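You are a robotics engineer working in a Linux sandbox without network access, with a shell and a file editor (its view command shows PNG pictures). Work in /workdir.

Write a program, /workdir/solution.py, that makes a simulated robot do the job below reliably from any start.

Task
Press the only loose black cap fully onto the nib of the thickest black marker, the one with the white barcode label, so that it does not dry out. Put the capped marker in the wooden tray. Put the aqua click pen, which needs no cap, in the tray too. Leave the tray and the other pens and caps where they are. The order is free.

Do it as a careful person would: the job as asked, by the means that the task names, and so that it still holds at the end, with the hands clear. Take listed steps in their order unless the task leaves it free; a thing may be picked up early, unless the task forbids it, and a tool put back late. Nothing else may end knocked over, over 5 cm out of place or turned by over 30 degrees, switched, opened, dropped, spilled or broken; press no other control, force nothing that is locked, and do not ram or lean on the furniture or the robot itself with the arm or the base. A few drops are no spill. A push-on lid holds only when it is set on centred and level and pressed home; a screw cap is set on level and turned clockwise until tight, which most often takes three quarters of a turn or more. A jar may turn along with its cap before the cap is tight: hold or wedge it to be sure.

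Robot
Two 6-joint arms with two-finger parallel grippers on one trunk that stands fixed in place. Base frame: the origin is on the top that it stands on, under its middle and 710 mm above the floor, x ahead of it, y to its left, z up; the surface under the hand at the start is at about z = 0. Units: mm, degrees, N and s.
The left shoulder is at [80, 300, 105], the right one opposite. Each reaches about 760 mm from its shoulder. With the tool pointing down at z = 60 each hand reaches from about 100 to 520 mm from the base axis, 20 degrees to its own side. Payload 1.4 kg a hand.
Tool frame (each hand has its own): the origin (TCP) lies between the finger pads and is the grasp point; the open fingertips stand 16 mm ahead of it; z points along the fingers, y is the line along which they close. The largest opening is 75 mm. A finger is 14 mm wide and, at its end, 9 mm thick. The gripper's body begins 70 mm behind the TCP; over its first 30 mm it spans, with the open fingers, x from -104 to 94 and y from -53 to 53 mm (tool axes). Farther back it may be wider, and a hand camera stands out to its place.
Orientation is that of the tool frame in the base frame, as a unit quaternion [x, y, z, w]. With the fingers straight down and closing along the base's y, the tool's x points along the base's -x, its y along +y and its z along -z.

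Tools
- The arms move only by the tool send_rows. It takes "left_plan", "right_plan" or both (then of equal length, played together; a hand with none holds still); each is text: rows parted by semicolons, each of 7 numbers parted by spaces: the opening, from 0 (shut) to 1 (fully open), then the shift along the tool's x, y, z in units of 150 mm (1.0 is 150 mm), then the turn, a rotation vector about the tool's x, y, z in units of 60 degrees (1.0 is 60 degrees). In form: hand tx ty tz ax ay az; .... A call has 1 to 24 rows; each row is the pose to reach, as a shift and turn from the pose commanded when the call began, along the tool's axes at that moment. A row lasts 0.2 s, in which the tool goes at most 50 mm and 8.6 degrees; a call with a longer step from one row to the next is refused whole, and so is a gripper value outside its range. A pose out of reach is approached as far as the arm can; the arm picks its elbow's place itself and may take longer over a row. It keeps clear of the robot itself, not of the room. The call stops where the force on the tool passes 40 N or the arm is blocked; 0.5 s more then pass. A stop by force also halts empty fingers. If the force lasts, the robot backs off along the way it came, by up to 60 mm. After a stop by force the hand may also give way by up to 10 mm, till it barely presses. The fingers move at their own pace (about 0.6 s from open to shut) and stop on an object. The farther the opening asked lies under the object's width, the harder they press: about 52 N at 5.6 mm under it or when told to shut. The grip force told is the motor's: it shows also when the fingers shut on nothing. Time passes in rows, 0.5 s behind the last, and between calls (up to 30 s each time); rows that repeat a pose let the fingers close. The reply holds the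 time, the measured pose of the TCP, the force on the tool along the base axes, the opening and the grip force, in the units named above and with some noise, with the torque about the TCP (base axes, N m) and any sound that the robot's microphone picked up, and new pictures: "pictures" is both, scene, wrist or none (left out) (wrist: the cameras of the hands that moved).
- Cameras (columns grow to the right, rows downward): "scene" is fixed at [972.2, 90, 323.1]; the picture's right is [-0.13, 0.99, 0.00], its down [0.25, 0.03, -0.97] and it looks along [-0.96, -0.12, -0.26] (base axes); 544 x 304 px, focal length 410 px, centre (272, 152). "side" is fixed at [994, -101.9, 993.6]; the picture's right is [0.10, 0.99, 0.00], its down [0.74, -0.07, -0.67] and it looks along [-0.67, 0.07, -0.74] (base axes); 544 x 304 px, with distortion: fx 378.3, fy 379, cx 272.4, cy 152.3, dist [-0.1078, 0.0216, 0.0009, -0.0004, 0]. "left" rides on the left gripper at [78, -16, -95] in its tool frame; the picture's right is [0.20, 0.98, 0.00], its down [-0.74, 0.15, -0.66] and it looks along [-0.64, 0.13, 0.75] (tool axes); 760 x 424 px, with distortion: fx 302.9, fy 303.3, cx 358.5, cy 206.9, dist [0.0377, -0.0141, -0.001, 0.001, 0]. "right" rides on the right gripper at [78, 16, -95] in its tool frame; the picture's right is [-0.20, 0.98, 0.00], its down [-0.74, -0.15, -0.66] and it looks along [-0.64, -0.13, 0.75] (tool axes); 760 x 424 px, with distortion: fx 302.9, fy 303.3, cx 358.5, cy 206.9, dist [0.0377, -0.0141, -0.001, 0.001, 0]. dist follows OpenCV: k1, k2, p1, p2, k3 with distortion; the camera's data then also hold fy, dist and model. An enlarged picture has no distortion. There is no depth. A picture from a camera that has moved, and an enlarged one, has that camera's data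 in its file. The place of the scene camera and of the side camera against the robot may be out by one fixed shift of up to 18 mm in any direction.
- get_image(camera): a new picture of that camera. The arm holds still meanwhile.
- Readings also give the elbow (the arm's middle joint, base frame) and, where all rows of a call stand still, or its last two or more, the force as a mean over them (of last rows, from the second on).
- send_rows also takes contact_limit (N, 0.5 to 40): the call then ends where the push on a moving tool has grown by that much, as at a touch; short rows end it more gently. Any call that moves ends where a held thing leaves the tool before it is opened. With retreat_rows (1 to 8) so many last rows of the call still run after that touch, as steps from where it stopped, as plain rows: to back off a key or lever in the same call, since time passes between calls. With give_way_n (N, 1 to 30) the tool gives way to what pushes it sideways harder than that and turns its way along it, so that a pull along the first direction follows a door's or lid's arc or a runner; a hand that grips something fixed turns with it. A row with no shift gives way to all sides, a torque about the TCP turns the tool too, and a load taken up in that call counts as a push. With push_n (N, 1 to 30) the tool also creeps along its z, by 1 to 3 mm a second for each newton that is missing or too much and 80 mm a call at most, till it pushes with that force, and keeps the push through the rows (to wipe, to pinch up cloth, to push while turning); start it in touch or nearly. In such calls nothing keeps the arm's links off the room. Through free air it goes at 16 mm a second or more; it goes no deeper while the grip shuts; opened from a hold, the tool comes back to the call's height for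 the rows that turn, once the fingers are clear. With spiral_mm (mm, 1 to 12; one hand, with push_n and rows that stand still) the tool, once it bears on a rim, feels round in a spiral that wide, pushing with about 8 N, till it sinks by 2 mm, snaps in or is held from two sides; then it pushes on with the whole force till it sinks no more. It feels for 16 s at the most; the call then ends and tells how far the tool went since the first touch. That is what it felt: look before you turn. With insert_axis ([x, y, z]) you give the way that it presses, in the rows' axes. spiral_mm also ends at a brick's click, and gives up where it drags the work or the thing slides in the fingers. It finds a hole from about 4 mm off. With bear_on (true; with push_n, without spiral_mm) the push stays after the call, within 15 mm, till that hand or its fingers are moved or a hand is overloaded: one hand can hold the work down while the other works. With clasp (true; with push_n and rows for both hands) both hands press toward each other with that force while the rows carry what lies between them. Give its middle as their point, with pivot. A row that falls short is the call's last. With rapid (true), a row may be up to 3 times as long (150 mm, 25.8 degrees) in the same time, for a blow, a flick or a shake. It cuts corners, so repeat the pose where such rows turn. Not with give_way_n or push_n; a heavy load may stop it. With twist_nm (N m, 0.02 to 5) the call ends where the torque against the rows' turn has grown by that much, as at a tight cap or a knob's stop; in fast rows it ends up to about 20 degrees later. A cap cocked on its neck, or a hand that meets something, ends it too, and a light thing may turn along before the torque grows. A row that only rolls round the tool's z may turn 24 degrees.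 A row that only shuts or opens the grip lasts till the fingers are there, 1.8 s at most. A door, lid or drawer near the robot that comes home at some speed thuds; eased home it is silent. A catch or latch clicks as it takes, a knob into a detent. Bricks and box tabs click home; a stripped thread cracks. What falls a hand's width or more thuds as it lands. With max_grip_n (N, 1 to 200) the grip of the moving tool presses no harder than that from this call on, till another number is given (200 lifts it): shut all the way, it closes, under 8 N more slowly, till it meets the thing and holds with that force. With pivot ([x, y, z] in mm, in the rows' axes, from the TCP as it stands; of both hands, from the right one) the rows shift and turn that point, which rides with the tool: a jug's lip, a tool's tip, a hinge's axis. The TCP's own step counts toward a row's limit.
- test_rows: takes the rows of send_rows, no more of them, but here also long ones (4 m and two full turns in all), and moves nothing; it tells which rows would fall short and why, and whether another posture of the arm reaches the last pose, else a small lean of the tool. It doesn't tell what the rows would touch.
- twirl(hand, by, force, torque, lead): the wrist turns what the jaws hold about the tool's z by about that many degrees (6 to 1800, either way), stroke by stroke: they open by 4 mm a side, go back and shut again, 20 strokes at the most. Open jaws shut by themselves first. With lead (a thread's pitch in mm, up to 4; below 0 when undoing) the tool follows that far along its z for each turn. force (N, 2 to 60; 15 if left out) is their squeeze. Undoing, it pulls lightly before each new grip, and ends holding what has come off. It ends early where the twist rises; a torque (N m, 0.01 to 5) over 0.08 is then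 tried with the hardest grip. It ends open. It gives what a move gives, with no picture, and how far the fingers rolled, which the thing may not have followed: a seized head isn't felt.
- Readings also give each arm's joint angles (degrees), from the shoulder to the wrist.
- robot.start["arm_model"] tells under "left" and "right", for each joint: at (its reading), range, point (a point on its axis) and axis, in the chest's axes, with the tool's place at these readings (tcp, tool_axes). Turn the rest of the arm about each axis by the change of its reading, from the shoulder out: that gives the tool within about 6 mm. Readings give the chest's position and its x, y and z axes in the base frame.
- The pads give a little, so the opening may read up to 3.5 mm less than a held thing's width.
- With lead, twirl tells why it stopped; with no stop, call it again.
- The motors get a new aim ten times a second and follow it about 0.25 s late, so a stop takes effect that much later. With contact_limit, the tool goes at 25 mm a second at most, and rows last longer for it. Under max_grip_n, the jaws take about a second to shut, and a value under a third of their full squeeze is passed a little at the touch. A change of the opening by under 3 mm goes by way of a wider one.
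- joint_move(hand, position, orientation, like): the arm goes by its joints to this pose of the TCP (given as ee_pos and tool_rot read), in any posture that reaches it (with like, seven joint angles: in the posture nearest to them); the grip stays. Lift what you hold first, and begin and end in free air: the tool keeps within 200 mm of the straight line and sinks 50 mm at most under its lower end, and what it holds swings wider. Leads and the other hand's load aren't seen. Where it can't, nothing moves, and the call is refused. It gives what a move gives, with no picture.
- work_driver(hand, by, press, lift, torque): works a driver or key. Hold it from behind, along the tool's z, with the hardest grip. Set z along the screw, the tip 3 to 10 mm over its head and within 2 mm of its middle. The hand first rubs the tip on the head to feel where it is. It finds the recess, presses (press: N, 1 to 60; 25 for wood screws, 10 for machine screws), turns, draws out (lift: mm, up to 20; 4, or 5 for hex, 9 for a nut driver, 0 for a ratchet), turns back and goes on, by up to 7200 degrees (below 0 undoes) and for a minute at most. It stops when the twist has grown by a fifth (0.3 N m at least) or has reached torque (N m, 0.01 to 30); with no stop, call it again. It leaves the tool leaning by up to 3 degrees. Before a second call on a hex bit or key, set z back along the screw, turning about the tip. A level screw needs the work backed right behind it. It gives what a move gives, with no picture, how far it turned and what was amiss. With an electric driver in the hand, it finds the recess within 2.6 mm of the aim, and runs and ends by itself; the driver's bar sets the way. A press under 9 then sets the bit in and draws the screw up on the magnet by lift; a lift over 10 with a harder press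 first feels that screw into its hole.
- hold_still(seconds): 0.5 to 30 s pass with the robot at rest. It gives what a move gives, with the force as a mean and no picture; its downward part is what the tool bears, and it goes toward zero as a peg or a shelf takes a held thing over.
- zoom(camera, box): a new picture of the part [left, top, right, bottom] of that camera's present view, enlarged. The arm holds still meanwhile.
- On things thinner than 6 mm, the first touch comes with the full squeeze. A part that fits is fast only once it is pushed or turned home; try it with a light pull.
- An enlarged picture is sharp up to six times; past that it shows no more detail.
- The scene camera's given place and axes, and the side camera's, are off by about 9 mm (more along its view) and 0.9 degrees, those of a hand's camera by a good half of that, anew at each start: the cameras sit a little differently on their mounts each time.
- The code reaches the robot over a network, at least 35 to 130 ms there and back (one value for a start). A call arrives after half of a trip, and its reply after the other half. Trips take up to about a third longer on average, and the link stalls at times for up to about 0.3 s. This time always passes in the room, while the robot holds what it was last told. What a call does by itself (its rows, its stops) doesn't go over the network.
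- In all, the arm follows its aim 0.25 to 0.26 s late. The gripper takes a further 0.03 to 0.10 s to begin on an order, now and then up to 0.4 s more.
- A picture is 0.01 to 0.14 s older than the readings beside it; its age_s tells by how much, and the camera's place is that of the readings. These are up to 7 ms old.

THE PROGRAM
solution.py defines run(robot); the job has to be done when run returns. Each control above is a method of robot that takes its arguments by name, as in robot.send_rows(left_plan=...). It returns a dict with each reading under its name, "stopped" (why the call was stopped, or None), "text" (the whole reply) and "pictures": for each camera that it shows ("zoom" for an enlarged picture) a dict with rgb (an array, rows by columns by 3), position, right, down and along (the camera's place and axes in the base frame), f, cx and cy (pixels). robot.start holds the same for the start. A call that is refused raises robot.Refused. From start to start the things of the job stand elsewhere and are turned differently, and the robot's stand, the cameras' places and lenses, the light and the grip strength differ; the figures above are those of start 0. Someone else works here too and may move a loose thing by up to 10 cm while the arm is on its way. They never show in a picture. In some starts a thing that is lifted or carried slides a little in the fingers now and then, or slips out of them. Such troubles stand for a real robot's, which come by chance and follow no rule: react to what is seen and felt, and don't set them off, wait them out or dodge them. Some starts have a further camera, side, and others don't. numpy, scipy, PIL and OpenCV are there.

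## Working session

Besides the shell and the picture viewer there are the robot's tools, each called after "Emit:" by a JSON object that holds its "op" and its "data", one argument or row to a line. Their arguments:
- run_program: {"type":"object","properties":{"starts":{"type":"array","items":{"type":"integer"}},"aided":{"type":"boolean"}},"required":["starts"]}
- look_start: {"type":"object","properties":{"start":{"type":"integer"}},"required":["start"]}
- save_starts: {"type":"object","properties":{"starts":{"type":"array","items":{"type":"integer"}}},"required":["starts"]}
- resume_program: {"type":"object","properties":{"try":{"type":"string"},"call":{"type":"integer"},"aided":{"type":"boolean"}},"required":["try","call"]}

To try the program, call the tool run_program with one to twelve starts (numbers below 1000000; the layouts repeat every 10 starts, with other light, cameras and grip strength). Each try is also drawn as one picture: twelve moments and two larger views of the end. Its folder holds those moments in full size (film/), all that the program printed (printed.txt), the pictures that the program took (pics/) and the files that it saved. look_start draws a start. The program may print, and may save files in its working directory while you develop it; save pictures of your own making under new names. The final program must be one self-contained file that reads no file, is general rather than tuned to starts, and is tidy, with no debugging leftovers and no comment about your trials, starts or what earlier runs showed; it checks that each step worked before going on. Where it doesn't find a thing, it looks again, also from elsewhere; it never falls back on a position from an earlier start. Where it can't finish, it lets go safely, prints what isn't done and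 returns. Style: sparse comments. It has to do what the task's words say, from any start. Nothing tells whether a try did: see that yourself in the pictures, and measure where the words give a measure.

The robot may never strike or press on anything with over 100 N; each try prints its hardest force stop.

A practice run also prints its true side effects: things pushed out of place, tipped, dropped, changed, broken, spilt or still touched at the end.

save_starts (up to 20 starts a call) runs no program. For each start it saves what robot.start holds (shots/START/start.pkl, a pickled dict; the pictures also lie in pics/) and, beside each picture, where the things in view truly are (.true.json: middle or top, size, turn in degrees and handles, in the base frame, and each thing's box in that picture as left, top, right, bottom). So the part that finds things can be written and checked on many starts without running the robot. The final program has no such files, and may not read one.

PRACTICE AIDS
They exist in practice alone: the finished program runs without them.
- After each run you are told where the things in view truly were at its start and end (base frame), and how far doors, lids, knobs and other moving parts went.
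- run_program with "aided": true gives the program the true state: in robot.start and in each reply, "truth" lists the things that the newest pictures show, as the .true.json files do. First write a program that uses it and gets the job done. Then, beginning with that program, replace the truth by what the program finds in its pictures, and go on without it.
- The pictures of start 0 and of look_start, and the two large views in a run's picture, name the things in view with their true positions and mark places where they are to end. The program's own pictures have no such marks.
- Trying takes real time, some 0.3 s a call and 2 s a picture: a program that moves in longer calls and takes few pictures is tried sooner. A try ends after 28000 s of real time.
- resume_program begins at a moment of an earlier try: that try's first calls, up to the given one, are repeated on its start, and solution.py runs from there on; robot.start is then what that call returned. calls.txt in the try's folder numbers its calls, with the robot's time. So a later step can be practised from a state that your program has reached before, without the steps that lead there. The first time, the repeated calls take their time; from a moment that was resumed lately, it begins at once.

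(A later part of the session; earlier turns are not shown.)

```bash
cd /workdir && wc -l src/*.py main.py dev.py && cat src/p4.py
```

```text
   314 src/p1.py
   494 src/p2.py
   228 src/p3.py
   491 src/p4.py
  1527 main.py
    74 dev.py
  3128 total


# ---------------------------------------------------------------- the job

# A grasp is a hand and the direction, in its tool frame, in which the thing's stations grow.
EASY_GRASPS = [(hand, pitched(sign, pitch)) for pitch in (0, 12, -15) for hand in HANDS for sign in (1, -1)]
FAR_GRASPS = [(hand, pitched(sign, pitch)) for pitch in (24, 34) for hand in HANDS for sign in (1, -1)]
CAP_GRASPS = [('right', pitched(-1, pitch)) for pitch in (-15, -8, -22, 0)]
NIB_GRASPS = [('left', pitched(1, pitch)) for pitch in (12, 22, 0)]
ASIDE = (0, 60, -60, 120, -120, 160, -160)
ROLLS = (0, 10, -10, 20, -20, 30, -30)
CAP_LEAN = 45
MIDDLE = np.array([270, -20, 0.0])
SURE = {CAP: .8, MARKER: .7, CAPPED: .7, PEN: .8, TRAY: .8}


def hold_of(thing, direction, station=None):
    """Where a thing that rests on the table comes to lie in a hand whose fingertips touch the table."""
    return Axis.through(np.array([0, 0, 16.5 - thing.radius]), direction, station or thing.grip)


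def flat_distance(a, b):
    return norm((a - b)[:2])


def beside(line):
    """Where the marker waits, clear of the hand that brings the cap."""
    return line.moved(80 * np.cross(line.direction, UP) + 24 * line.direction)


def tray_frame(tray):
    along = level(tray.direction)
    return tray.at(TRAY.grip), np.column_stack([along, np.cross(UP, along), UP])


def lies_in(tray, thing, axis):
    ends = axis.to_tool(*tray_frame(tray)).at(np.array([.1, .9]) * thing.length)
    return (np.abs(ends[:, :2]) < np.array([TRAY.length, TRAY_WIDTH]) / 2 - TRAY_WALL + 3).all()


class Job:
    def __init__(self, robot):
        self.rig = Rig(robot)
        self.eyes = Eyes(self.rig)
        self.seen = self.rig.last_seen
        self.surveyed = self.capped = False
        self.failed_couplings = 0
        self.missed_at = []
        self.stowed = {}  # each with its offset from the tray's middle

    # ------------------------------------------------------------ looking

    def park(self, hand):
        self.rig.opening[hand] = 1.0
        self.rig.travel(hand, *parking_pose(hand), room=15)

    def viewpoint(self, spot, distance, hands, wish, first_roll):
        """A (hand, position, rotation) from which the camera has the spot in view, or else comes nearest to that."""
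        arms = self.rig.arms
        for _ in range(25):
            options = [(*wish, 0)] if wish and wish[0] in hands else []
            for pitch, aside, hand, roll in product((0, 14), ASIDE, hands, (first_roll, 0, 40, -40, 80, -80, 105, -105)):
                options.append((hand, aligned(pitched(1, pitch), turn(UP, roll) @ level(arms[hand].base - spot)), aside))
            for hand, R, aside in options:
                p = spot - R @ [-22, aside, distance]
                if p[0] > 80 and arms[hand].ease(p, R) > 10:
                    return hand, p, R
            spot = spot + 30 * level([300, 170 * SIDE[hands[0]] + .1, 0] - spot)
        raise Setback('no place to look from')

    def overlook(self, spot, distance, hands=HANDS, wish=None, first_roll=0):
        """Bring a free hand's camera over a spot; wish is a (hand, rotation) to try first. Returns the hand."""
        rig = self.rig
        hands = sorted((hand for hand in hands if not rig.held[hand]), key=lambda hand: norm(rig.arms[hand].base - spot))
        if not hands:
            raise Setback('no hand is free to look')
        hand, p, R = self.viewpoint(at_height(spot, 8), distance, hands, wish, first_roll)
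        rig.opening[hand] = 1.0
        rig.travel(hand, p, R)
        return hand

    def survey(self):
        """Calibrate the cameras, map the table and note where each thing seems to lie."""
        rig, best = self.rig, {}
        for hand in HANDS:
            rig.rise(hand, 148)
        for hand in HANDS:
            self.park(hand)
        for hand in HANDS:
            for k, (x, y) in enumerate([(330, 130), (170, 170), (200, 20), (330, 260), (400, 60), (260, 100)]):
                if k > 2 and len(self.eyes.mounts[hand]) > 2:
                    break
                spot = np.array([x, y * SIDE[hand], 0.0])
                self.overlook(spot, 142, [hand])
                view = self.eyes.look(hand)
                for thing in (CAP, MARKER, PEN, TRAY):
                    if best.get(thing, 0) < .9:
                        for quality, axis in sightings(view, thing, spot, 240)[:1]:
                            if quality > best.get(thing, .45):
                                best[thing], self.seen[thing] = quality, axis
            self.park(hand)
        self.surveyed = True

    def examine(self, thing, axis, grasps):
        """Look closely at a lead, following it if it has moved. Returns the thing's axis, or None."""
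        doubts = 0
        for _ in range(6):
            spot = axis.at(thing.length / 2)
            grasp = None if doubts or thing is TRAY else next(self.ways_to_take(thing, axis, grasps), None)
            wish = grasp and (grasp[0], aligned(grasp[1].direction, axis.settled(0).direction, grasp[2]))
            if wish and angle(wish[1][:, 2], -UP) > 18:
                wish = None
            hand = self.overlook(spot, 142 if thing is TRAY else 118, wish=wish, first_roll=-40 * doubts)
            view = self.eyes.look(hand)
            found = sightings(view, thing, spot, 135)
            if not found or found[0][0] < .4:
                return None
            quality, axis = found[0]
            if flat_distance(axis.at(thing.length / 2), spot) > 40:
                continue
            if thing.black:
                quality, axis = best_match(self.eyes.look(hand, axis, (0, thing.length), 20), thing, axis, 8)
            if quality > SURE[thing]:
                self.seen[thing] = axis = axis.settled(thing.grip)
                return axis
            doubts += 1
            if doubts > 1 or quality < .35:
                break
        return None

    def find(self, thing, grasps=()):
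        """Search the table, beginning where the thing was last seen."""
        origin, tried = MIDDLE, []
        if thing in self.seen:
            origin = self.seen[thing].at(thing.grip)
            axis = self.examine(thing, self.seen[thing], grasps)
            if axis:
                return axis
        unseen = np.array([(x, y, 8.0) for x in range(80, 561, 40) for y in range(-400, 401, 40)])
        reach = np.min([np.linalg.norm(unseen - arm.base, axis=1) for arm in self.rig.arms.values()], 0)
        unseen = np.array(sorted(unseen[(reach > 45) & (reach < 560)], key=lambda spot: flat_distance(spot, origin)))
        while len(unseen):
            spot = unseen[0]
            view = self.eyes.look(self.overlook(spot, 142))
            unseen = unseen[1:][~view.covers(unseen[1:], 25)]
            for quality, lead in sightings(view, thing, spot, 240)[:2]:
                place = lead.at(thing.length / 2)
                if quality > .45 and (quality > .85 or all(flat_distance(place, other) > 40 for other in tried)):
                    tried.append(place)
                    axis = self.examine(thing, lead, grasps)
                    if axis:
                        return axis
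        raise NotFound(thing)

    # ------------------------------------------------------------ picking up and putting down

    def freedom(self, hand, hold, axis, station, roll=0):
        """How freely the hand can come down to bring a held axis onto the given one."""
        arm = self.rig.arms[hand]
        p, R = pose_for(hold, axis.settled(station), station, roll)
        low = arm.ease(p, R)
        return low if low < 0 else min(low, 3 * arm.ease(at_height(p, CARRY_HEIGHT), R))

    def ways_to_take(self, thing, axis, wanted):
        """Yields (hand, hold, roll): the wanted grasps, the easy ones of a free hand, then any that has room."""
        spare = sorted(EASY_GRASPS + FAR_GRASPS, key=lambda grasp: bool(self.rig.held[grasp[0]]))
        for grasps, margin in ((wanted, 10), (wanted, 7), (spare, 14)):
            for hand, direction in grasps:
                if self.freedom(hand, hold_of(thing, direction), axis, thing.grip) > margin:
                    yield hand, hold_of(thing, direction), 0
        stations = [s for s in (thing.grip, 36, thing.length - 30, 24, thing.length - 16) if 15 < s < thing.length - 15]
        ranked = []
        for roll, station, (hand, direction) in product(ROLLS[:5], stations, spare):
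            hold = hold_of(thing, direction, station)
            freedom = self.freedom(hand, hold, axis, thing.grip, roll)
            if freedom > 0:
                awkward = .2 * abs(roll) + .05 * abs(station - thing.grip) + 8 * abs(direction[2])
                ranked.append((awkward - min(freedom, 20), (hand, hold, roll)))
        yield from (way for _, way in sorted(ranked, key=lambda entry: entry[0]))

    def look_down(self, hand, thing, axis, reach):
        """The thing's axis seen from just above it, or None if it is no longer there."""
        if thing.black:
            view = self.eyes.look(hand, axis, (0, thing.length), reach + 8)
            quality, seen = match(view, thing, axis, reach)
            return seen.settled(thing.grip) if quality > .55 else None
        for quality, seen in sightings(self.eyes.look(hand), thing, axis.at(thing.grip), 80):
            if quality > .7 and flat_distance(seen.at(thing.grip), axis.at(thing.grip)) < 40:
                return seen.along(axis.direction, thing.length)
        return None

    def pick(self, thing, hand, hold, roll):
        """Take the thing from where it was last seen; returns whether it is held."""
        rig, axis = self.rig, self.seen[thing]
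        for step, rise in enumerate((36, 20, 20, 20, 20)):
            p, R = pose_for(hold, axis, thing.grip, roll)
            p = p + rise * UP
            # Stand back far enough for the near end to be in the picture.
            ends = axis.to_tool(p, R).at(np.array([0, thing.length]))
            p = p + 1.2 * max(*(ends @ [1, 0, .1] - (51 if step else 43)), 0) * level(R[:, 0])
            rig.opening[hand] = (2 * thing.radius + (20 if step else 36)) / FULL_OPENING
            (rig.glide if step else rig.travel)(hand, p, R)
            before, axis = axis, self.look_down(hand, thing, axis, 12 if step else 24)
            if axis is None:
                rig.rise(hand, CARRY_HEIGHT)
                return False
            self.seen[thing] = axis
            if step and flat_distance(axis.at(thing.grip), before.at(thing.grip)) < 4:
                break
        p, R = pose_for(hold, axis, thing.grip, roll)
        rig.glide(hand, p + 12 * UP, R, step=8)
        lower_finger = (thing.radius + 12) * abs(R[2, 1])
        if flat_distance(rig.pose(hand)[0], p) < 7 and rig.touch_down(hand, p[2] + lower_finger) < (8 if thing.black else 16):
            if lower_finger > 2:
                rig.grip(hand, 2 * thing.radius + 5)
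                rig.touch_down(hand, rig.pose(hand)[0][2])
            rig.grip(hand, 0)
            if -5 < rig.gap(hand) - 2 * thing.radius < (3.5 if thing is CAP else 1.2):
                rig.held[hand] = thing, hold
                self.eyes.mark(thing, axis, bare=True)
                rig.rise(hand, CARRY_HEIGHT)
                return True
            rig.grip(hand, 2 * thing.radius + 20)
        rig.rise(hand, CARRY_HEIGHT)
        return False

    def lower(self, hand, p):
        rig = self.rig
        rig.glide(hand, p + 22 * UP, step=12)
        return rig.touch_down(hand, p[2])

    def let_go(self, hand):
        rig = self.rig
        self.eyes.mark(rig.held[hand][0], rig.held_axis(hand), bare=False)
        rig.forget_hold(hand)
        rig.grip(hand, rig.gap(hand) + 13)
        rig.rise(hand, CARRY_HEIGHT)

    def lay_aside(self, hand, grasps=()):
        """Lay the held thing on bare table, where one of the given grasps can take it."""
        rig = self.rig
        thing, hold = rig.held[hand]
        azimuths = range(0, 360, 20)
        stations = np.linspace(0, thing.length, 7) - thing.grip
        ranked = self.eyes.roomiest([np.outer(stations, heading(azimuth)) for azimuth in azimuths], rig.pose(hand)[0])
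        for k, spot in ranked[:3000:3]:
            axis = Axis.through(at_height(spot, thing.radius), heading(azimuths[k]), thing.grip)
            if self.freedom(hand, hold, axis, thing.grip) > 16 and (not grasps or any(
                    self.freedom(taker, hold_of(thing, direction), axis, thing.grip) > 26 for taker, direction in grasps[:2])):
                p, R = pose_for(hold, axis, thing.grip)
                rig.travel(hand, at_height(p, CARRY_HEIGHT), R)
                self.lower(hand, p)
                return self.let_go(hand)
        raise Setback(f'no bare place for the {thing.name}')

    def fetch(self, thing, wanted):
        """Get the thing into one of the wanted grasps, if need be by way of a better place. Returns the hand."""
        for _ in range(9):
            axis = self.find(thing, wanted)
            misses = sum(flat_distance(place, axis.at(thing.grip)) < 30 for place in self.missed_at)
            ways = list(islice(self.ways_to_take(thing, axis, wanted), misses + 1))
            if not ways:
                raise Setback(f'the {thing.name} lies out of reach')
            hand, hold, roll = ways[misses % len(ways)]
            if self.rig.held[hand]:
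                self.lay_aside(hand)
            self.missed_at.append(axis.at(thing.grip))
            if self.pick(thing, hand, hold, roll):
                self.missed_at.clear()
                if roll == 0 and any(hand == taker and np.allclose(hold.origin, hold_of(thing, way).origin) for taker, way in wanted):
                    return hand
                self.lay_aside(hand, wanted)
        raise Setback(f'the {thing.name} could not be picked up')

    # ------------------------------------------------------------ capping

    def capping_line(self, attempt):
        """A level line from the cap's mouth along the marker, over bare table as the right camera sees it.

        The hands lean to either side of it; also returns the left one's lean.
        """
        rig = self.rig
        line = Axis(np.array([0, 0, CARRY_HEIGHT]), heading((160, 150, 170)[attempt % 3]))
        cap_hold, marker_hold = rig.held['right'][1], rig.held['left'][1]
        p, R = pose_for(cap_hold, line.flipped(0), 0, CAP_LEAN)
        for lean in range(CAP_LEAN, 70, 4):
            left = carried(HAND_SPHERES[1:], *pose_for(marker_hold, line, 0, lean))
            if clearance(left, carried(HAND_SPHERES[1:], p, R)) > 38:
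                break
        camera = p + R @ self.eyes.lens['right'].position
        watched = line.at(np.linspace(-15, 45, 5))
        backdrop = camera + (watched - camera) * camera[2] / (camera[2] - line.origin[2])
        for _, spot in self.eyes.roomiest([np.vstack([backdrop, line.at(np.linspace(-35, 90, 6))])], MIDDLE):
            there = line.moved(spot)
            stops = [(there, -15, 22), (there, SHOULDER, 22), (beside(there), 0, 10)]
            if rig.arms['right'].ease(p + spot, R) > 22 and all(
                    rig.arms['left'].ease(*pose_for(marker_hold, way, depth, lean)) > margin for way, depth, margin in stops):
                return there, lean
        raise Setback('no place to put the cap on')

    def put_cap_on(self, attempt):
        rig = self.rig
        for _ in range(2):
            for hand, thing, grasps in (('left', MARKER, NIB_GRASPS), ('right', CAP, CAP_GRASPS)):
                if not rig.held[hand]:
                    self.fetch(thing, grasps)
        if not (rig.held['left'] and rig.held['right']):
            raise Setback('marker and cap could not both be picked up')
        line, lean = self.capping_line(attempt)
        coupling = Coupling(rig, self.eyes)
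        p, R = pose_for(rig.held['left'][1], line, 6, lean)
        aside = pose_for(rig.held['left'][1], beside(line), 0, lean)[0]
        rig.travel('left', aside, R)
        rig.travel('right', *pose_for(rig.held['right'][1], line.flipped(0), 0, CAP_LEAN), room=15)
        if not coupling.see_cap(self.eyes.look('right', coupling.cap(), (0, 25), 20, show_held=True), 12):
            self.lay_aside('right', CAP_GRASPS)
            raise Setback('the cap is not held well')
        rig.glide('right', *pose_for(rig.held['right'][1], line.flipped(0), 0, CAP_LEAN))
        try:
            rig.glide('left', p + 40 * np.cross(line.direction, rig.pose('right')[1][:, 1]), R, step=12)
            coupling.line_up()
            coupling.seat()
            coupling.press(must_snap=self.failed_couplings < 3)
        except Setback:
            coupling.draw_back(20)
            rig.glide('left', aside, R, step=12)
            self.failed_couplings += 1
            if self.failed_couplings % 2 == 0:
                self.empty_hands()
            raise
        self.capped = True
        hold = rig.held['left'][1]
        rig.held = {'left': (CAPPED, Axis.through(hold.at(SHOULDER), hold.direction, CAP.length)), 'right': None}
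        rig.grip('right', 42)
        p, R = rig.pose('right')
        rig.glide('right', p - 55 * R[:, 2], step=10)
        self.park('right')

    # ------------------------------------------------------------ the tray

    def berths(self, thing, tray):
        """(cost, axis, roll) for laying the thing along the tray; a free lane and an upright hand come first."""
        along = level(tray.direction)
        across = np.cross(UP, along)
        middle = tray.at(TRAY.grip) + (4 + thing.radius - TRAY.radius) * UP
        taken = [offset @ across for other, offset in self.stowed.items() if other is not thing]
        options = []
        for lane, shift, sign, roll in product((18, -18, 0), (0, 16, -16), (1, -1), ROLLS):
            crowding = sum(max(30 - abs(lane - other), 0) for other in taken)
            cost = 1.5 * crowding + 8 * (lane == 0) + .3 * abs(shift) + .5 * abs(roll)
            options.append((cost, Axis.through(middle + lane * across + shift * along, sign * along, thing.length / 2), roll))
        return sorted(options, key=lambda option: option[0])

    def berth_for(self, hand, hold, thing, tray, margin, limit=np.inf):
        return next(((berth, roll) for cost, berth, roll in self.berths(thing, tray)
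                     if cost <= limit and self.freedom(hand, hold, berth, thing.grip, roll) > margin), None)

    def stow(self, thing):
        rig = self.rig
        tray = self.find(TRAY)
        least = self.berths(thing, tray)[0][0]
        for choice, margin, cost in ((EASY_GRASPS, 14, 0), (EASY_GRASPS, 10, 16), (FAR_GRASPS, 10, 16), (EASY_GRASPS + FAR_GRASPS, 5, 99)):
            grasps = [(hand, direction) for hand, direction in choice
                      if self.berth_for(hand, hold_of(thing, direction), thing, tray, margin, least + cost)]
            if grasps:
                break
        else:
            raise Setback('the tray is out of reach')
        hand = next((hand for hand in HANDS if rig.held[hand]), None)
        if hand and not self.berth_for(hand, rig.held[hand][1], thing, tray, margin, least + cost):
            self.lay_aside(hand, grasps)
            hand = None
        if not hand and lies_in(tray, thing, self.find(thing, grasps)):
            return
        self.lay_in_tray(hand or self.fetch(thing, grasps), tray, margin)

    def lay_in_tray(self, hand, tray, margin):
        """Come down in stages, each time with a fresh look at the tray."""
        rig = self.rig
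        (thing, hold), low, berth = rig.held[hand], False, None
        for _ in range(7):
            if berth is None:
                berth, roll = self.berth_for(hand, hold, thing, tray, margin) or self.berth_for(hand, hold, thing, tray, 2) or (None, 0)
                if berth is None:
                    raise Setback('the tray has moved out of reach')
            p, R = pose_for(hold, berth, thing.grip, roll)
            if low:
                rig.glide(hand, at_height(p, rig.pose(hand)[0][2]), R, step=15)
                rig.glide(hand, p + 32 * UP, step=15)
            else:
                # Shifted towards the camera's side, so that one end of the tray shows.
                above = [at_height(p, CARRY_HEIGHT + 6) + shift * level(R[:, 0]) for shift in (60, 40, 0)]
                rig.travel(hand, next((p for p in above if rig.arms[hand].ease(p, R) > 10), above[-1]), R)
            found = sightings(self.eyes.look(hand), TRAY, tray.at(TRAY.grip), 120)
            if not found or found[0][0] < .6:
                rig.rise(hand, CARRY_HEIGHT)
                raise Setback('the tray is not where it was')
            before, tray = tray, found[0][1].along(tray.direction, TRAY.length)
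            self.seen[TRAY] = tray
            still = flat_distance(tray.at(TRAY.grip), before.at(TRAY.grip)) < 14 and angle(tray.direction, before.direction) < 8
            berth = berth.to_tool(*tray_frame(before)).to_base(*tray_frame(tray))
            if low and still:
                p = pose_for(hold, berth, thing.grip, roll)[0]
                rig.glide(hand, p + 32 * UP)
                if flat_distance(rig.pose(hand)[0], p) < 10 and self.lower(hand, p) < 13:
                    return self.let_go(hand)
                still = False
            low = still
            if not still:
                berth = None
        raise Setback(f'the {thing.name} could not be laid in the tray')

    def check_tray(self, things):
        """Note which of the things are seen lying wholly inside the tray."""
        self.stowed = {}
        tray = self.find(TRAY)
        middle, across = tray.at(TRAY.grip), np.cross(UP, level(tray.direction))
        hand = min(HANDS, key=lambda hand: norm(self.rig.arms[hand].base - middle))
        across *= np.copysign(1, across @ (self.rig.arms[hand].base - middle))
        for roll in (0, 60, -60):
            wish = hand, aligned(pitched(1, 0), turn(UP, roll) @ across)
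            view = self.eyes.look(self.overlook(middle, 125, [hand], wish, roll))
            for (_, tray), thing in product(sightings(view, TRAY, middle, 60), things - set(self.stowed)):
                for quality, axis in sightings(view, thing, middle, 75)[:1]:
                    if thing.black and quality < SURE[thing]:
                        quality, axis = best_match(self.eyes.look(hand, axis, (0, thing.length), 20), thing, axis, 8)
                    if quality > SURE[thing] - .08 and lies_in(tray, thing, axis):
                        self.stowed[thing] = axis.at(thing.length / 2) - tray.at(TRAY.grip)
                        self.seen[thing] = axis.settled(thing.grip)
            if things <= set(self.stowed):
                break

    # ------------------------------------------------------------ the whole

    def work(self, attempt):
        if not self.surveyed:
            self.survey()
        if not self.capped:
            self.put_cap_on(attempt)
        wanted = [CAPPED, PEN]
        for thing in sorted(wanted, key=lambda thing: not any(held and held[0] is thing for held in self.rig.held.values())):
            if thing not in self.stowed:
                self.stow(thing)
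                self.check_tray({thing, *self.stowed})
        if len(self.stowed) < len(wanted):
            raise Setback('not both things are seen in the tray')

    def empty_hands(self):
        for hand in HANDS:
            if self.rig.held[hand]:
                self.lay_aside(hand)

    def recover(self, setback):
        rig = self.rig
        for hand in HANDS:
            if not rig.held[hand] and rig.gap(hand) < 15:
                rig.grip(hand, 40)
            rig.rise(hand, CARRY_HEIGHT)
        if isinstance(setback, NotFound):
            self.empty_hands()
            if setback.thing is CAPPED:
                self.find(MARKER)
                self.capped = False

    def finish(self):
        """Put down what is still held and take the hands away."""
        for _ in range(4):
            try:
                self.empty_hands()
                for hand in HANDS:
                    self.park(hand)
                return
            except (Setback, self.rig.robot.Refused) as setback:
                print('Setback:', setback)


def run(robot):
    job, setback = Job(robot), None
    for attempt in range(14):
        try:
            if setback:
                job.recover(setback)
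            job.work(attempt)
            break
        except (Setback, robot.Refused) as error:
            setback = error
            print('Setback:', error)
    job.finish()
    undone = ['the marker is not capped'] * (not job.capped)
    undone += [f'the {thing.name} is not in the tray' for thing in (CAPPED, PEN) if thing not in job.stowed]
    print('Not done: ' + '; '.join(undone) if undone else 'Done: the capped marker and the aqua pen lie in the tray.')
```

```bash
cd /workdir && cat src/p3.py
```

```text
class Eyes:
    """The hand cameras, calibrated on the fingertips, and a map of where the table is bare."""

    MAP_CENTRE, MAP_HALF, MAP_STEP = (320, 0), 240, 4

    def __init__(self, rig):
        self.rig = rig
        self.lens, self.white, self.mounts = {}, {}, {hand: [] for hand in HANDS}
        self.bare = np.zeros([2 * self.MAP_HALF // self.MAP_STEP + 1] * 2, np.uint8)

    def look(self, hand, axis=None, span=None, margin=10, show_held=False):
        """A picture from a hand; with axis, enlarged on that span of its stations."""
        rig = self.rig
        p, R = rig.pose(hand)
        picture = rig.picture(hand, None if axis is None else self.box(hand, axis.to_tool(p, R), span, margin))
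        if hand not in self.lens:
            self.lens[hand] = lens = View(picture, R.T @ (picture['position'] - p))
            lens.axes = lens.axes @ R
            colour = np.median((lens.rgb[:140] + 1) / (lens.grey[:140, :, None] + 1), (0, 1))
            self.white[hand] = colour / colour.mean()
        lens, mounts = self.lens[hand], self.mounts[hand]
        view = View(picture, p + R @ lens.position, self.white[hand])
        if axis is None and rig.gap(hand) > 70 and len(mounts) < 5:
            error = mount_error(view, p, R, rig.gap(hand))
            if error is not None:
                mounts.append(lens.position + error)
                lens.position = np.median(mounts, 0)
                view.position = p + R @ lens.position
        for side in (1, -1):
            view.hide(finger_corners(p, R, rig.gap(hand), side), 1.5)
        view.hide(p + np.array([(x, y, z) for x, z in ((5, -55), (-90, -50), (5, -80)) for y in (-70, 70)]) @ R.T)
        if not show_held:
            feet = [(*arm.base[:2], z, 26) for arm in rig.arms.values() for z in (35, 60, 85)]
            upper_arm = rig.spheres(hand)[LINKS:LINKS + 5] - [0, 0, 0, 19]
            view.hide_spheres(np.vstack([rig.spheres(OTHER[hand]), upper_arm, TRUNK_SPHERES, feet]))
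            for holder in HANDS:
                if rig.held[holder]:
                    ends = rig.held_axis(holder).at(np.array([-8, rig.held[holder][0].length + 8]))
                    view.hide(np.vstack([circle(end, ends[1] - ends[0], 12, 8) for end in ends]))
        if axis is None and p[2] > 90:
            _, clutter, seen = view.plan(view.clutter(), self.MAP_CENTRE, self.MAP_HALF, 4, self.MAP_STEP)
            self.bare[seen] = clutter[seen] < .08
        return view

    def box(self, hand, axis, span, margin):
        lens = self.lens[hand]
        size = np.array(lens.grey.shape[::-1]) - 1
        uv = lens.project((axis.at(np.array(span))[:, None] + margin * np.vstack([np.eye(3), -np.eye(3)])).reshape(-1, 3))
        low, high = np.clip(uv.min(0), 0, size), np.clip(uv.max(0), 0, size)
        half = size / 2 * max(((high - low) / size).max(), .2)
        middle = np.clip((low + high) / 2, half, size - half)
        return np.r_[middle - half, middle + half]

    def cells(self, points):
        cells = np.round((points[..., :2] - self.MAP_CENTRE + self.MAP_HALF) / self.MAP_STEP).astype(int)
        return np.clip(cells, 0, len(self.bare) - 1)

    def mark(self, thing, axis, bare):
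        ends = self.cells(axis.at(np.array([0, thing.length])))[:, ::-1]
        cv2.line(self.bare, *map(tuple, ends.tolist()), int(bare), 11 if bare else 4)

    def roomiest(self, footprints, near):
        """Table points, ordered by how much bare table lies around a footprint (offsets) put there."""
        room = cv2.distanceTransform(np.pad(self.bare, 1), cv2.DIST_L2, 5)[1:-1, 1:-1] * self.MAP_STEP
        spots = np.array([(x, y, 0) for x in range(200, 451, 15) for y in range(-180, 181, 15)], float)
        ranked = []
        for k, footprint in enumerate(footprints):
            around = room[tuple(np.moveaxis(self.cells(spots[:, None] + footprint), -1, 0))]
            score = np.minimum(around, 55).min(1) + .1 * around.mean(1) - .03 * np.linalg.norm(spots - near, axis=1)
            ranked += [(value, k, spot) for value, spot in zip(score, spots)]
        return [(k, spot) for _, k, spot in sorted(ranked, key=lambda entry: -entry[0])]


# ---------------------------------------------------------------- pressing the cap on

def pose_for(hold, axis, station, roll=0.0):
    """Tool pose that brings a held axis onto the given one."""
    R = aligned(hold.direction, axis.direction, roll)
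    return axis.at(station) - R @ hold.at(station), R


def swirl():
    """A turn and a half round the unit circle, out from its middle and back."""
    return [min(1, phase / 90, (540 - phase) / 90) * heading(phase - 30)[:2] for phase in range(30, 541, 30)]


class Coupling:
    """Brings the nib (left hand) into the cap (right hand), watched by the right camera."""

    STIFFNESS = np.array([280, 280, 270, 12.5, 12.5, 12]) * 1e3  # N mm per radian

    def __init__(self, rig, eyes):
        self.rig, self.eyes = rig, eyes
        # The marker as the right camera sees it, which takes in both arms' reading errors.
        self.nib = rig.held['left'][1]
        self.aims = None
        self.sounds_before = len(rig.sounds)

    def cap(self):
        return self.rig.held_axis('right')

    def marker(self):
        return self.nib.to_base(*self.rig.pose('left'))

    def depth(self):
        marker = self.marker()
        return (self.cap().origin - marker.origin) @ marker.direction

    def offset(self):
        marker, cap = self.marker(), self.cap()
        return norm(np.cross(marker.at(max(self.depth(), 8)) - cap.origin, cap.direction))

    def see_cap(self, view, reach):
        span = (0, 20)
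        axis = slide(view, CAP, self.cap(), span, reach, (-8, 0, 8))
        axis, _, good = fit(view, CAP, axis, span, (3, 6), 1.5, .5)
        if good.mean() < .55:
            return False
        self.rig.held['right'] = CAP, axis.to_tool(*self.rig.pose('right'))
        return True

    def see_nib(self, view, reach, trust):
        """The nib's steps are much alike at other distances, so several distances are tried."""
        span, best = (0, 40), (.58, None)
        for depth in sorted(np.arange(-reach, reach + 1, 7), key=abs):
            guess = slide(view, MARKER, self.marker(), span, reach, (-10, -5, 0, 5, 10), depth)
            axis, S, good = fit(view, MARKER, guess, span, (10, 6), 2.0, .5)
            quality = good[S < 32].sum() / max(np.sum(S < 32), 90)
            if quality > best[0]:
                best = quality, axis
            if quality > .8:
                break
        if best[1]:
            seen = best[1].to_tool(*self.rig.pose('left'))
            self.nib = Axis(trust * seen.origin + (1 - trust) * self.nib.origin,
                            unit(trust * seen.direction + (1 - trust) * self.nib.direction))
        return best[1] is not None

    def left_pose(self, line, depth, R):
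        """Left tool pose, turned as little as may be from R, with the marker so deep along line."""
        R = Rot.align_vectors([line.direction], [R @ self.nib.direction])[0].as_matrix() @ R
        return line.origin - R @ self.nib.at(depth), R

    def line_up(self):
        """Servo the nib, which waits beyond the cap as the camera looks, to just before the middle of the mouth."""
        rig = self.rig
        for step in range(9):
            cap = self.cap()
            view = self.eyes.look('right', cap, (-45, 14), 14 if step else 45, show_held=True)
            cap_seen = self.see_cap(view, 4)
            view.hide(np.vstack([circle(end, cap.direction, CAP.radius, 12) for end in self.cap().at(np.array([0, 30]))]), 1)
            if not (cap_seen and self.see_nib(view, 7 if step else 28, 1 if step < 3 else .5)):
                raise Setback('cap and nib are not seen well')
            cap = self.cap()
            if step > 1 and self.offset() < max(.8, .3 * step) and angle(self.marker().direction, -cap.direction) < 3:
                return
            if step == 0:
                self.draw_back(12)
            line = Axis(cap.origin, -cap.direction)
            rig.glide('left', *self.left_pose(line, -3 if step else -12, rig.pose('left')[1]), step=8)
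        raise Setback('the nib could not be lined up')

    def draw_back(self, clear):
        """Move the marker back along itself until its tip is so far before the mouth."""
        way = self.depth() + clear
        if way > 0:
            self.rig.glide('left', self.rig.pose('left')[0] + self.marker().direction * way, step=6)

    def drive(self, steps):
        """Play (depth, force, sway, tilt) steps. The aims lead each joint by what that force bends it."""
        rig = self.rig
        if self.aims is None:
            self.rest = {hand: (*rig.pose(hand), rig.joints(hand)) for hand in HANDS}
            self.aims = {hand: rig.pose(hand) for hand in HANDS}
            self.line = Axis(self.cap().origin, -self.cap().direction)
        across = triad(self.line.direction, self.rest['right'][1][:, 1])[:, 1:]
        paths = {hand: [] for hand in HANDS}
        for depth, force, sway, tilt in steps:
            tilted = Rot.from_rotvec(across @ tilt, degrees=True).apply(self.line.direction)
            poses = {'left': self.left_pose(Axis(self.line.origin + across @ sway, tilted), depth, self.rest['left'][1]),
                     'right': self.rest['right'][:2]}
            for hand, arm in rig.arms.items():
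                q = arm.solve(*poses[hand], self.rest[hand][2])[0]
                points, axes = arm.forward(q)[2:]
                torques = np.cross(axes, self.line.origin - points) @ self.line.direction * -SIDE[hand] * force
                paths[hand].append(arm.forward(q + np.degrees(torques / self.STIFFNESS))[:2])
        origins, self.aims = self.aims, None
        rig.play(paths, origins)
        self.aims = {hand: path[-1] for hand, path in paths.items()}

    def push(self, depths, forces):
        self.drive([(depth, force, (0, 0), (0, 0)) for depth, force in np.broadcast(depths, forces)])

    def seat(self):
        """Enter the cap; tilted and circling under a light push, the neck's step slips past the rim."""
        load = 2.0
        self.push(np.linspace(0, NECK + 3, 8), 0)
        self.push(NECK + 3, [load / 2, load])
        for attempt, radius in enumerate((5, 7, 9, 7, 10, 12, 9, 12)):
            if not 10 < self.depth() < SHOULDER + 9 or self.offset() > 9:
                raise Setback('the nib missed the cap')
            if self.depth() > SHOULDER - 1:
                return
            tilt = 4 * heading(90 * (attempt // 3))[:2]
            self.drive([(NECK + 3, load, radius * sway, tilt * norm(sway)) for sway in swirl()])
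            self.push(np.linspace(NECK + 6, SHOULDER + 2, 4), load)
        raise Setback('the cap does not slide over the neck')

    def heard(self, word):
        return any(word in sound for sound in self.rig.sounds[self.sounds_before:])

    def press(self, must_snap):
        """Press harder until the cap snaps home, rocking it if it is slow to; ease off and try it with a light pull."""
        for force in range(4, 21, 2):
            self.push(SHOULDER + 2, [force - 1, force])
            if force in (12, 16) and not self.heard('snap'):
                self.drive([(SHOULDER + 2, force, 4 * sway, 2 * sway * np.sign(14 - force)) for sway in swirl()])
            if self.heard('snap') or self.offset() > 12:
                break
        self.push(SHOULDER, np.r_[np.arange(force - 1.5, 0, -1.5), 0])
        home = self.depth()
        self.push(SHOULDER, [-1, -2, -3, -3])
        fast = self.depth() > home - 5 and not self.heard('pop') and (self.heard('snap') or not must_snap)
        self.push(self.depth(), [-2, -1, 0])
        if not fast:
            raise Setback('the cap does not hold')
```

```bash
cd /workdir && cat src/p1.py
```

```text
"""Cap the thick marker, then lay it and the aqua pen in the wooden tray. Units: mm, degrees, N."""
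from dataclasses import dataclass
from itertools import islice, product

import cv2
import numpy as np
from scipy.ndimage import map_coordinates
from scipy.optimize import least_squares
from scipy.spatial.transform import Rotation as Rot

HANDS = ('left', 'right')
OTHER = {'left': 'right', 'right': 'left'}
SIDE = {'left': 1, 'right': -1}
UP = np.array([0, 0, 1.0])
FULL_OPENING = 75.0
CARRY_HEIGHT = 72.0
WRIST = np.array([-44, 0, -165.0])


class Setback(Exception):
    """A step did not work; the job goes on from what is then seen and held."""


class NotFound(Setback):
    def __init__(self, thing):
        super().__init__(f'the {thing.name} is not found')
        self.thing = thing


# ---------------------------------------------------------------- geometry

def norm(v):
    return np.linalg.norm(v)


def unit(v):
    return np.asarray(v, float) / norm(v)


def level(v):
    return unit([v[0], v[1], 0])


def heading(azimuth):
    return np.array([np.cos(np.radians(azimuth)), np.sin(np.radians(azimuth)), 0])


def turn(axis, degrees):
    return Rot.from_rotvec(unit(axis) * degrees, degrees=True).as_matrix()


def angle(a, b):
    return np.degrees(np.arccos(np.clip(unit(a) @ unit(b), -1, 1)))


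def at_height(p, z):
    return np.array([p[0], p[1], z], float)


def triad(a, towards):
    a = unit(a)
    u = unit(towards - a * (a @ towards))
    return np.column_stack([a, u, np.cross(a, u)])


def pitched(sign, pitch):
    """Tool direction of a level axis between the pads; a positive pitch lowers the camera's side."""
    return sign * np.array([np.cos(np.radians(pitch)), 0, -np.sin(np.radians(pitch))])


def aligned(in_tool, direction, roll=0.0):
    """Tool rotation that takes in_tool to direction, the hand upright and then rolled about it."""
    return turn(direction, roll) @ triad(direction, UP) @ triad(in_tool, -UP).T


# ---------------------------------------------------------------- arms

# Collision spheres (x, y, z, radius): hand and jaws in the tool frame, foot plates and trunk in the base frame.
HAND_SPHERES = np.array([(-4, 0, 4, 19), (-27, 0, -49, 31), (-44, 0, -125, 38), (29, 0, -117, 22), (84, 0, -117, 27)]
                        + [(x, y, z, r) for x, z, r in ((-68, -80, 33), (-22, -72, 37)) for y in (-32, 32)], float)
JAW_SPHERES = np.array([(x, side * y, z, r) for side in (1, -1) for x, y, z, r in (
    (-3, 26, 7, 10), (-32, 31, -1, 4), (-49, 35, -23, 8), (-6, 39, -38, 12), (-88, 41, -56, 11))], float)
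PLATE_SPHERES = np.array([(62, 232, 45, 49), (62, -232, 45, 49), (62, 368, 45, 49), (62, -368, 45, 49)], float)
TRUNK_SPHERES = np.array([(0, 0, 28, 58)] + [(0, 0, z, 20) for z in range(90, 560, 25)], float)
LINKS = len(JAW_SPHERES) + len(HAND_SPHERES)


def carried(spheres, p, R):
    return np.c_[p + spheres[:, :3] @ R.T, spheres[:, 3]]


def clearance(a, b):
    return (np.linalg.norm(a[:, None, :3] - b[:, :3], axis=2) - a[:, 3:] - b[:, 3]).min()


def parking_pose(hand):
    return np.array([290, 270 * SIDE[hand], 150.0]), aligned(pitched(1, 0), heading(180))


class Arm:
    def __init__(self, model, chest):
        self.live = [i for i, axis in enumerate(model['axis']) if norm(axis) > .5]
        self.home = np.array(model['at'])[self.live]
        self.low, self.high = np.array(model['range'])[self.live].T
        self.points = np.array(model['point'])[self.live] + chest
        self.axes = np.array([unit(model['axis'][i]) for i in self.live])
        self.tcp = np.array(model['tcp']) + chest
        self.tool = Rot.from_matrix(np.array(model['tool_axes']).T).as_matrix()
        self.base = at_height(self.points[0], 0)
        feet = [(self.base[0], side * self.base[1], z, 50) for side in (1, -1) for z in (20, 70)]
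        self.fixtures = np.vstack([TRUNK_SPHERES, feet, [(self.base[0], -self.base[1], z, 60) for z in (110, 160)]])

    def forward(self, q):
        """Tool position and rotation, and each joint's point and axis."""
        R, t, points, axes = np.eye(3), np.zeros(3), [], []
        turns = Rot.from_rotvec(self.axes * (q - self.home)[:, None], degrees=True).as_matrix()
        for point, axis, Q in zip(self.points, self.axes, turns):
            points.append(R @ point + t)
            axes.append(R @ axis)
            t, R = t + R @ (point - Q @ point), R @ Q
        return R @ self.tcp + t, R @ self.tool, np.array(points), np.array(axes)

    def solve(self, p, R, q=None):
        """Joint angles for a pose, and the degrees left to the nearest limit (below 0: out of reach)."""
        if q is None:
            wrist = p + R @ WRIST - self.base
            q = self.home.copy()
            q[0] = np.degrees(np.arctan2(wrist[1], wrist[0])) * self.axes[0, 2]
        for _ in range(40):
            p1, R1, points, axes = self.forward(q)
            error = np.r_[p - p1, 200 * Rot.from_matrix(R @ R1.T).as_rotvec()]
            if norm(error) < .1:
                return q, np.minimum(q - self.low, self.high - q).min()
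            J = np.vstack([np.cross(axes, p1 - points).T, 200 * axes.T])
            step = np.degrees(np.linalg.solve(J.T @ J + 100 * np.eye(6), J.T @ error))
            moved = np.clip(q + step * min(1, 25 / np.abs(step).max()), self.low, self.high)
            if norm(moved - q) < 1e-3:
                break
            q = moved
        return q, -1.0

    def spheres(self, q):
        p, R, points, _ = self.forward(q)
        links = np.vstack([np.linspace(points[1], points[2], 7), np.linspace(points[2], points[3], 7), points[4:]])
        return np.vstack([carried(JAW_SPHERES, p, R), carried(HAND_SPHERES, p, R), np.c_[links, np.full(len(links), 51)]])

    def room(self, spheres):
        """Clearance of the hand from the trunk, the arms' feet and its own upper arm."""
        jaws, hand, links = np.split(spheres, [len(JAW_SPHERES), LINKS])
        return min(clearance(hand, np.vstack([self.fixtures, links[:5]])), clearance(jaws, PLATE_SPHERES))

    def ease(self, p, R):
        """How freely the arm takes a pose: the lesser of joint margin and room for the hand."""
        if norm(p + R @ WRIST - self.base) > 630:
            return -1.0
        q, margin = self.solve(p, R)
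        return margin if margin < 0 else min(margin, self.room(self.spheres(q)))

    def sweep(self, q0, q1, pace):
        """Joint-space path, a row a step, with the tool's height changing evenly; and the spheres swept."""
        count = 2
        while True:
            joints = np.linspace(q0, q1, count + 1)
            poses = [self.forward(q)[:2] for q in joints]
            heights = np.linspace(poses[0][0][2], poses[-1][0][2], count + 1)
            poses = [(at_height(p, z), R) for (p, R), z in zip(poses, heights)]
            excess = max(max(norm(b[0] - a[0]) / 36, np.degrees(Rot.from_matrix(a[1].T @ b[1]).magnitude()) / 6)
                         for a, b in zip(poses, poses[1:])) / pace
            if excess <= 1:
                return poses[1:], np.array([self.spheres(q) for q in joints[1:]])
            count = max(count + 1, int(count * excess))


class Rig:
    """The robot's controls in base-frame terms, with the latest readings."""

    def __init__(self, robot):
        self.robot = robot
        self.state = dict(robot.start)
        chest = np.array(self.state['chest position'])
        self.arms = {hand: Arm(self.state['arm_model'][hand], chest) for hand in HANDS}
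        self.opening = dict.fromkeys(HANDS, 1.0)
        self.held = dict.fromkeys(HANDS)  # (thing, its axis in the tool frame)
        self.last_seen = {}
        self.sounds = []

    def pose(self, hand):
        return np.array(self.state[hand + '_ee_pos'], float), Rot.from_quat(self.state[hand + '_tool_rot']).as_matrix()

    def joints(self, hand):
        return np.array(self.state[hand + '_joint angles'], float)[self.arms[hand].live]

    def gap(self, hand):
        return self.state[hand + '_finger_gap']

    def spheres(self, hand):
        return self.arms[hand].spheres(self.joints(hand))

    def pace(self, hand):
        return .6 if self.held[hand] else 1.0

    def note(self, reply):
        self.state.update(reply)
        self.sounds += [line for line in reply['text'].splitlines() if 'heard' in line]
        for hand in HANDS:
            if self.held[hand] and self.gap(hand) < .9 * self.held[hand][0].radius:
                thing = self.forget_hold(hand)
                raise Setback(f'the {thing.name} slipped from the {hand} hand')

    def held_axis(self, hand):
        return self.held[hand][1].to_base(*self.pose(hand))

    def forget_hold(self, hand):
        thing, axis = self.held[hand][0], self.held_axis(hand)
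        self.last_seen[thing] = Axis.through(at_height(axis.at(thing.grip), thing.radius), axis.direction, thing.grip).settled(thing.grip)
        self.held[hand] = None
        return thing

    def play(self, paths, origins=None, **options):
        """Follow equally long lists of poses; returns whether a contact_limit ended it."""
        origins = origins or {hand: self.pose(hand) for hand in paths}
        count = len(next(iter(paths.values())))
        for first in range(0, count, 24):
            plans = {}
            for hand, path in paths.items():
                p0, R0 = path[first - 1] if first else origins[hand]
                rows = [(self.opening[hand], *(R0.T @ (p - p0) / 150),
                         *(Rot.from_matrix(R0.T @ R).as_rotvec(degrees=True) / 60)) for p, R in path[first:first + 24]]
                plans[hand + '_plan'] = '; '.join(' '.join('%.5f' % v for v in row) for row in rows)
            self.note(self.robot.send_rows(**plans, **options))
            if self.state['stopped']:
                if 'contact_limit' in options:
                    return True
                raise Setback(self.state['stopped'])
        return False

    def glide(self, hand, p, R=None, step=25.0, **options):
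        """Straight move."""
        p0, R0 = self.pose(hand)
        spin = Rot.from_matrix(np.eye(3) if R is None else R0.T @ R).as_rotvec()
        count = int(np.ceil(max(norm(p - p0) / step, np.degrees(norm(spin)) / 5, 1)))
        path = [(p0 + (p - p0) * t, R0 @ Rot.from_rotvec(spin * t).as_matrix()) for t in np.arange(1, count + 1) / count]
        return self.play({hand: path}, **options)

    def travel(self, hand, p, R, room=50):
        """Rise, swing over clear of the trunk and the other arm, and come down."""
        arm = self.arms[hand]
        p0, R0 = self.pose(hand)
        height = max(p0[2], p[2], CARRY_HEIGHT)
        if arm.solve(at_height(p0, height), R0, self.joints(hand))[1] >= 0:
            self.rise(hand, height)
        else:
            self.rise(hand, CARRY_HEIGHT)
        goal, margin = arm.solve(at_height(p, height), R)
        if margin < 0:
            goal, margin = arm.solve(p, R)
        if margin < 0:
            raise Setback('a pose is out of reach')
        start = self.joints(hand)
        routes = [[start, goal]]
        for azimuth in (-25, 0):
            # Roll the wrist out in front, away from the trunk.
            via = arm.solve(at_height(arm.base + 330 * heading(azimuth * SIDE[hand]), height), R)[0]
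            routes.append([start, np.r_[via[:5], start[5]], np.r_[via[:5], goal[5]], goal])
        tried = []
        for route in routes:
            legs = [arm.sweep(a, b, self.pace(hand)) for a, b in zip(route, route[1:])]
            swept = np.vstack([leg[1] for leg in legs])
            tried.append((min(map(arm.room, swept)), sum((leg[0] for leg in legs), []), swept))
            if tried[-1][0] > min(10, arm.room(swept[0]), arm.room(swept[-1])) - 1:
                break
        _, path, swept = max(tried, key=lambda route: route[0])
        self.make_room(OTHER[hand], swept.reshape(-1, 4), p, room)
        self.play({hand: path})
        if norm(self.pose(hand)[0] - p) > 3:
            self.glide(hand, p, R)
        if norm(self.pose(hand)[0] - p) > 25:
            raise Setback(f'the {hand} arm fell short')

    def make_room(self, hand, swept, goal, room):
        """Draw an arm back to its corner, and on outwards, until it is clear of the swept spheres and the goal."""
        arm, start = self.arms[hand], self.joints(hand)
        corner = np.r_[arm.solve(*parking_pose(hand))[0][:5], start[5]]
        outwards = corner + np.eye(6)[0] * 80 * SIDE[hand] * arm.axes[0, 2]
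        stops = np.vstack([np.linspace(start, corner, 6), np.linspace(corner, outwards, 9)[1:]])
        gaps = [min(clearance(arm.spheres(q), swept) - room, SIDE[hand] * (arm.forward(q)[0] - goal)[1] - 50, 0) for q in stops]
        stop = np.argmax(gaps - np.arange(len(stops)))
        if stop:
            self.rise(hand, CARRY_HEIGHT)
            self.play({hand: arm.sweep(self.joints(hand), stops[stop], self.pace(hand))[0]})

    def rise(self, hand, height):
        p = self.pose(hand)[0]
        if p[2] < height - 8:
            self.glide(hand, at_height(p, height), step=15)

    def touch_down(self, hand, expected):
        """Lower the hand until it bears on something; returns how far above the expected height that is."""
        for limit in (4, 6, 6, 6):
            before = self.pose(hand)[0]
            touched = self.glide(hand, at_height(before, min(expected - 14, before[2] - 10)), step=3, contact_limit=limit)
            z = self.pose(hand)[0][2]
            if touched and (z < expected + 4 or z > before[2] - 1.5 and limit > 4):
                break
        return z - expected

    def grip(self, hand, gap):
        self.opening[hand] = gap / FULL_OPENING
        self.play({hand: [self.pose(hand)]})

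    def picture(self, hand, box=None):
        if box is None:
            return self.robot.get_image(camera=hand)['pictures'][hand]
        return self.robot.zoom(camera=hand, box=[int(v) for v in box])['pictures']['zoom']
```

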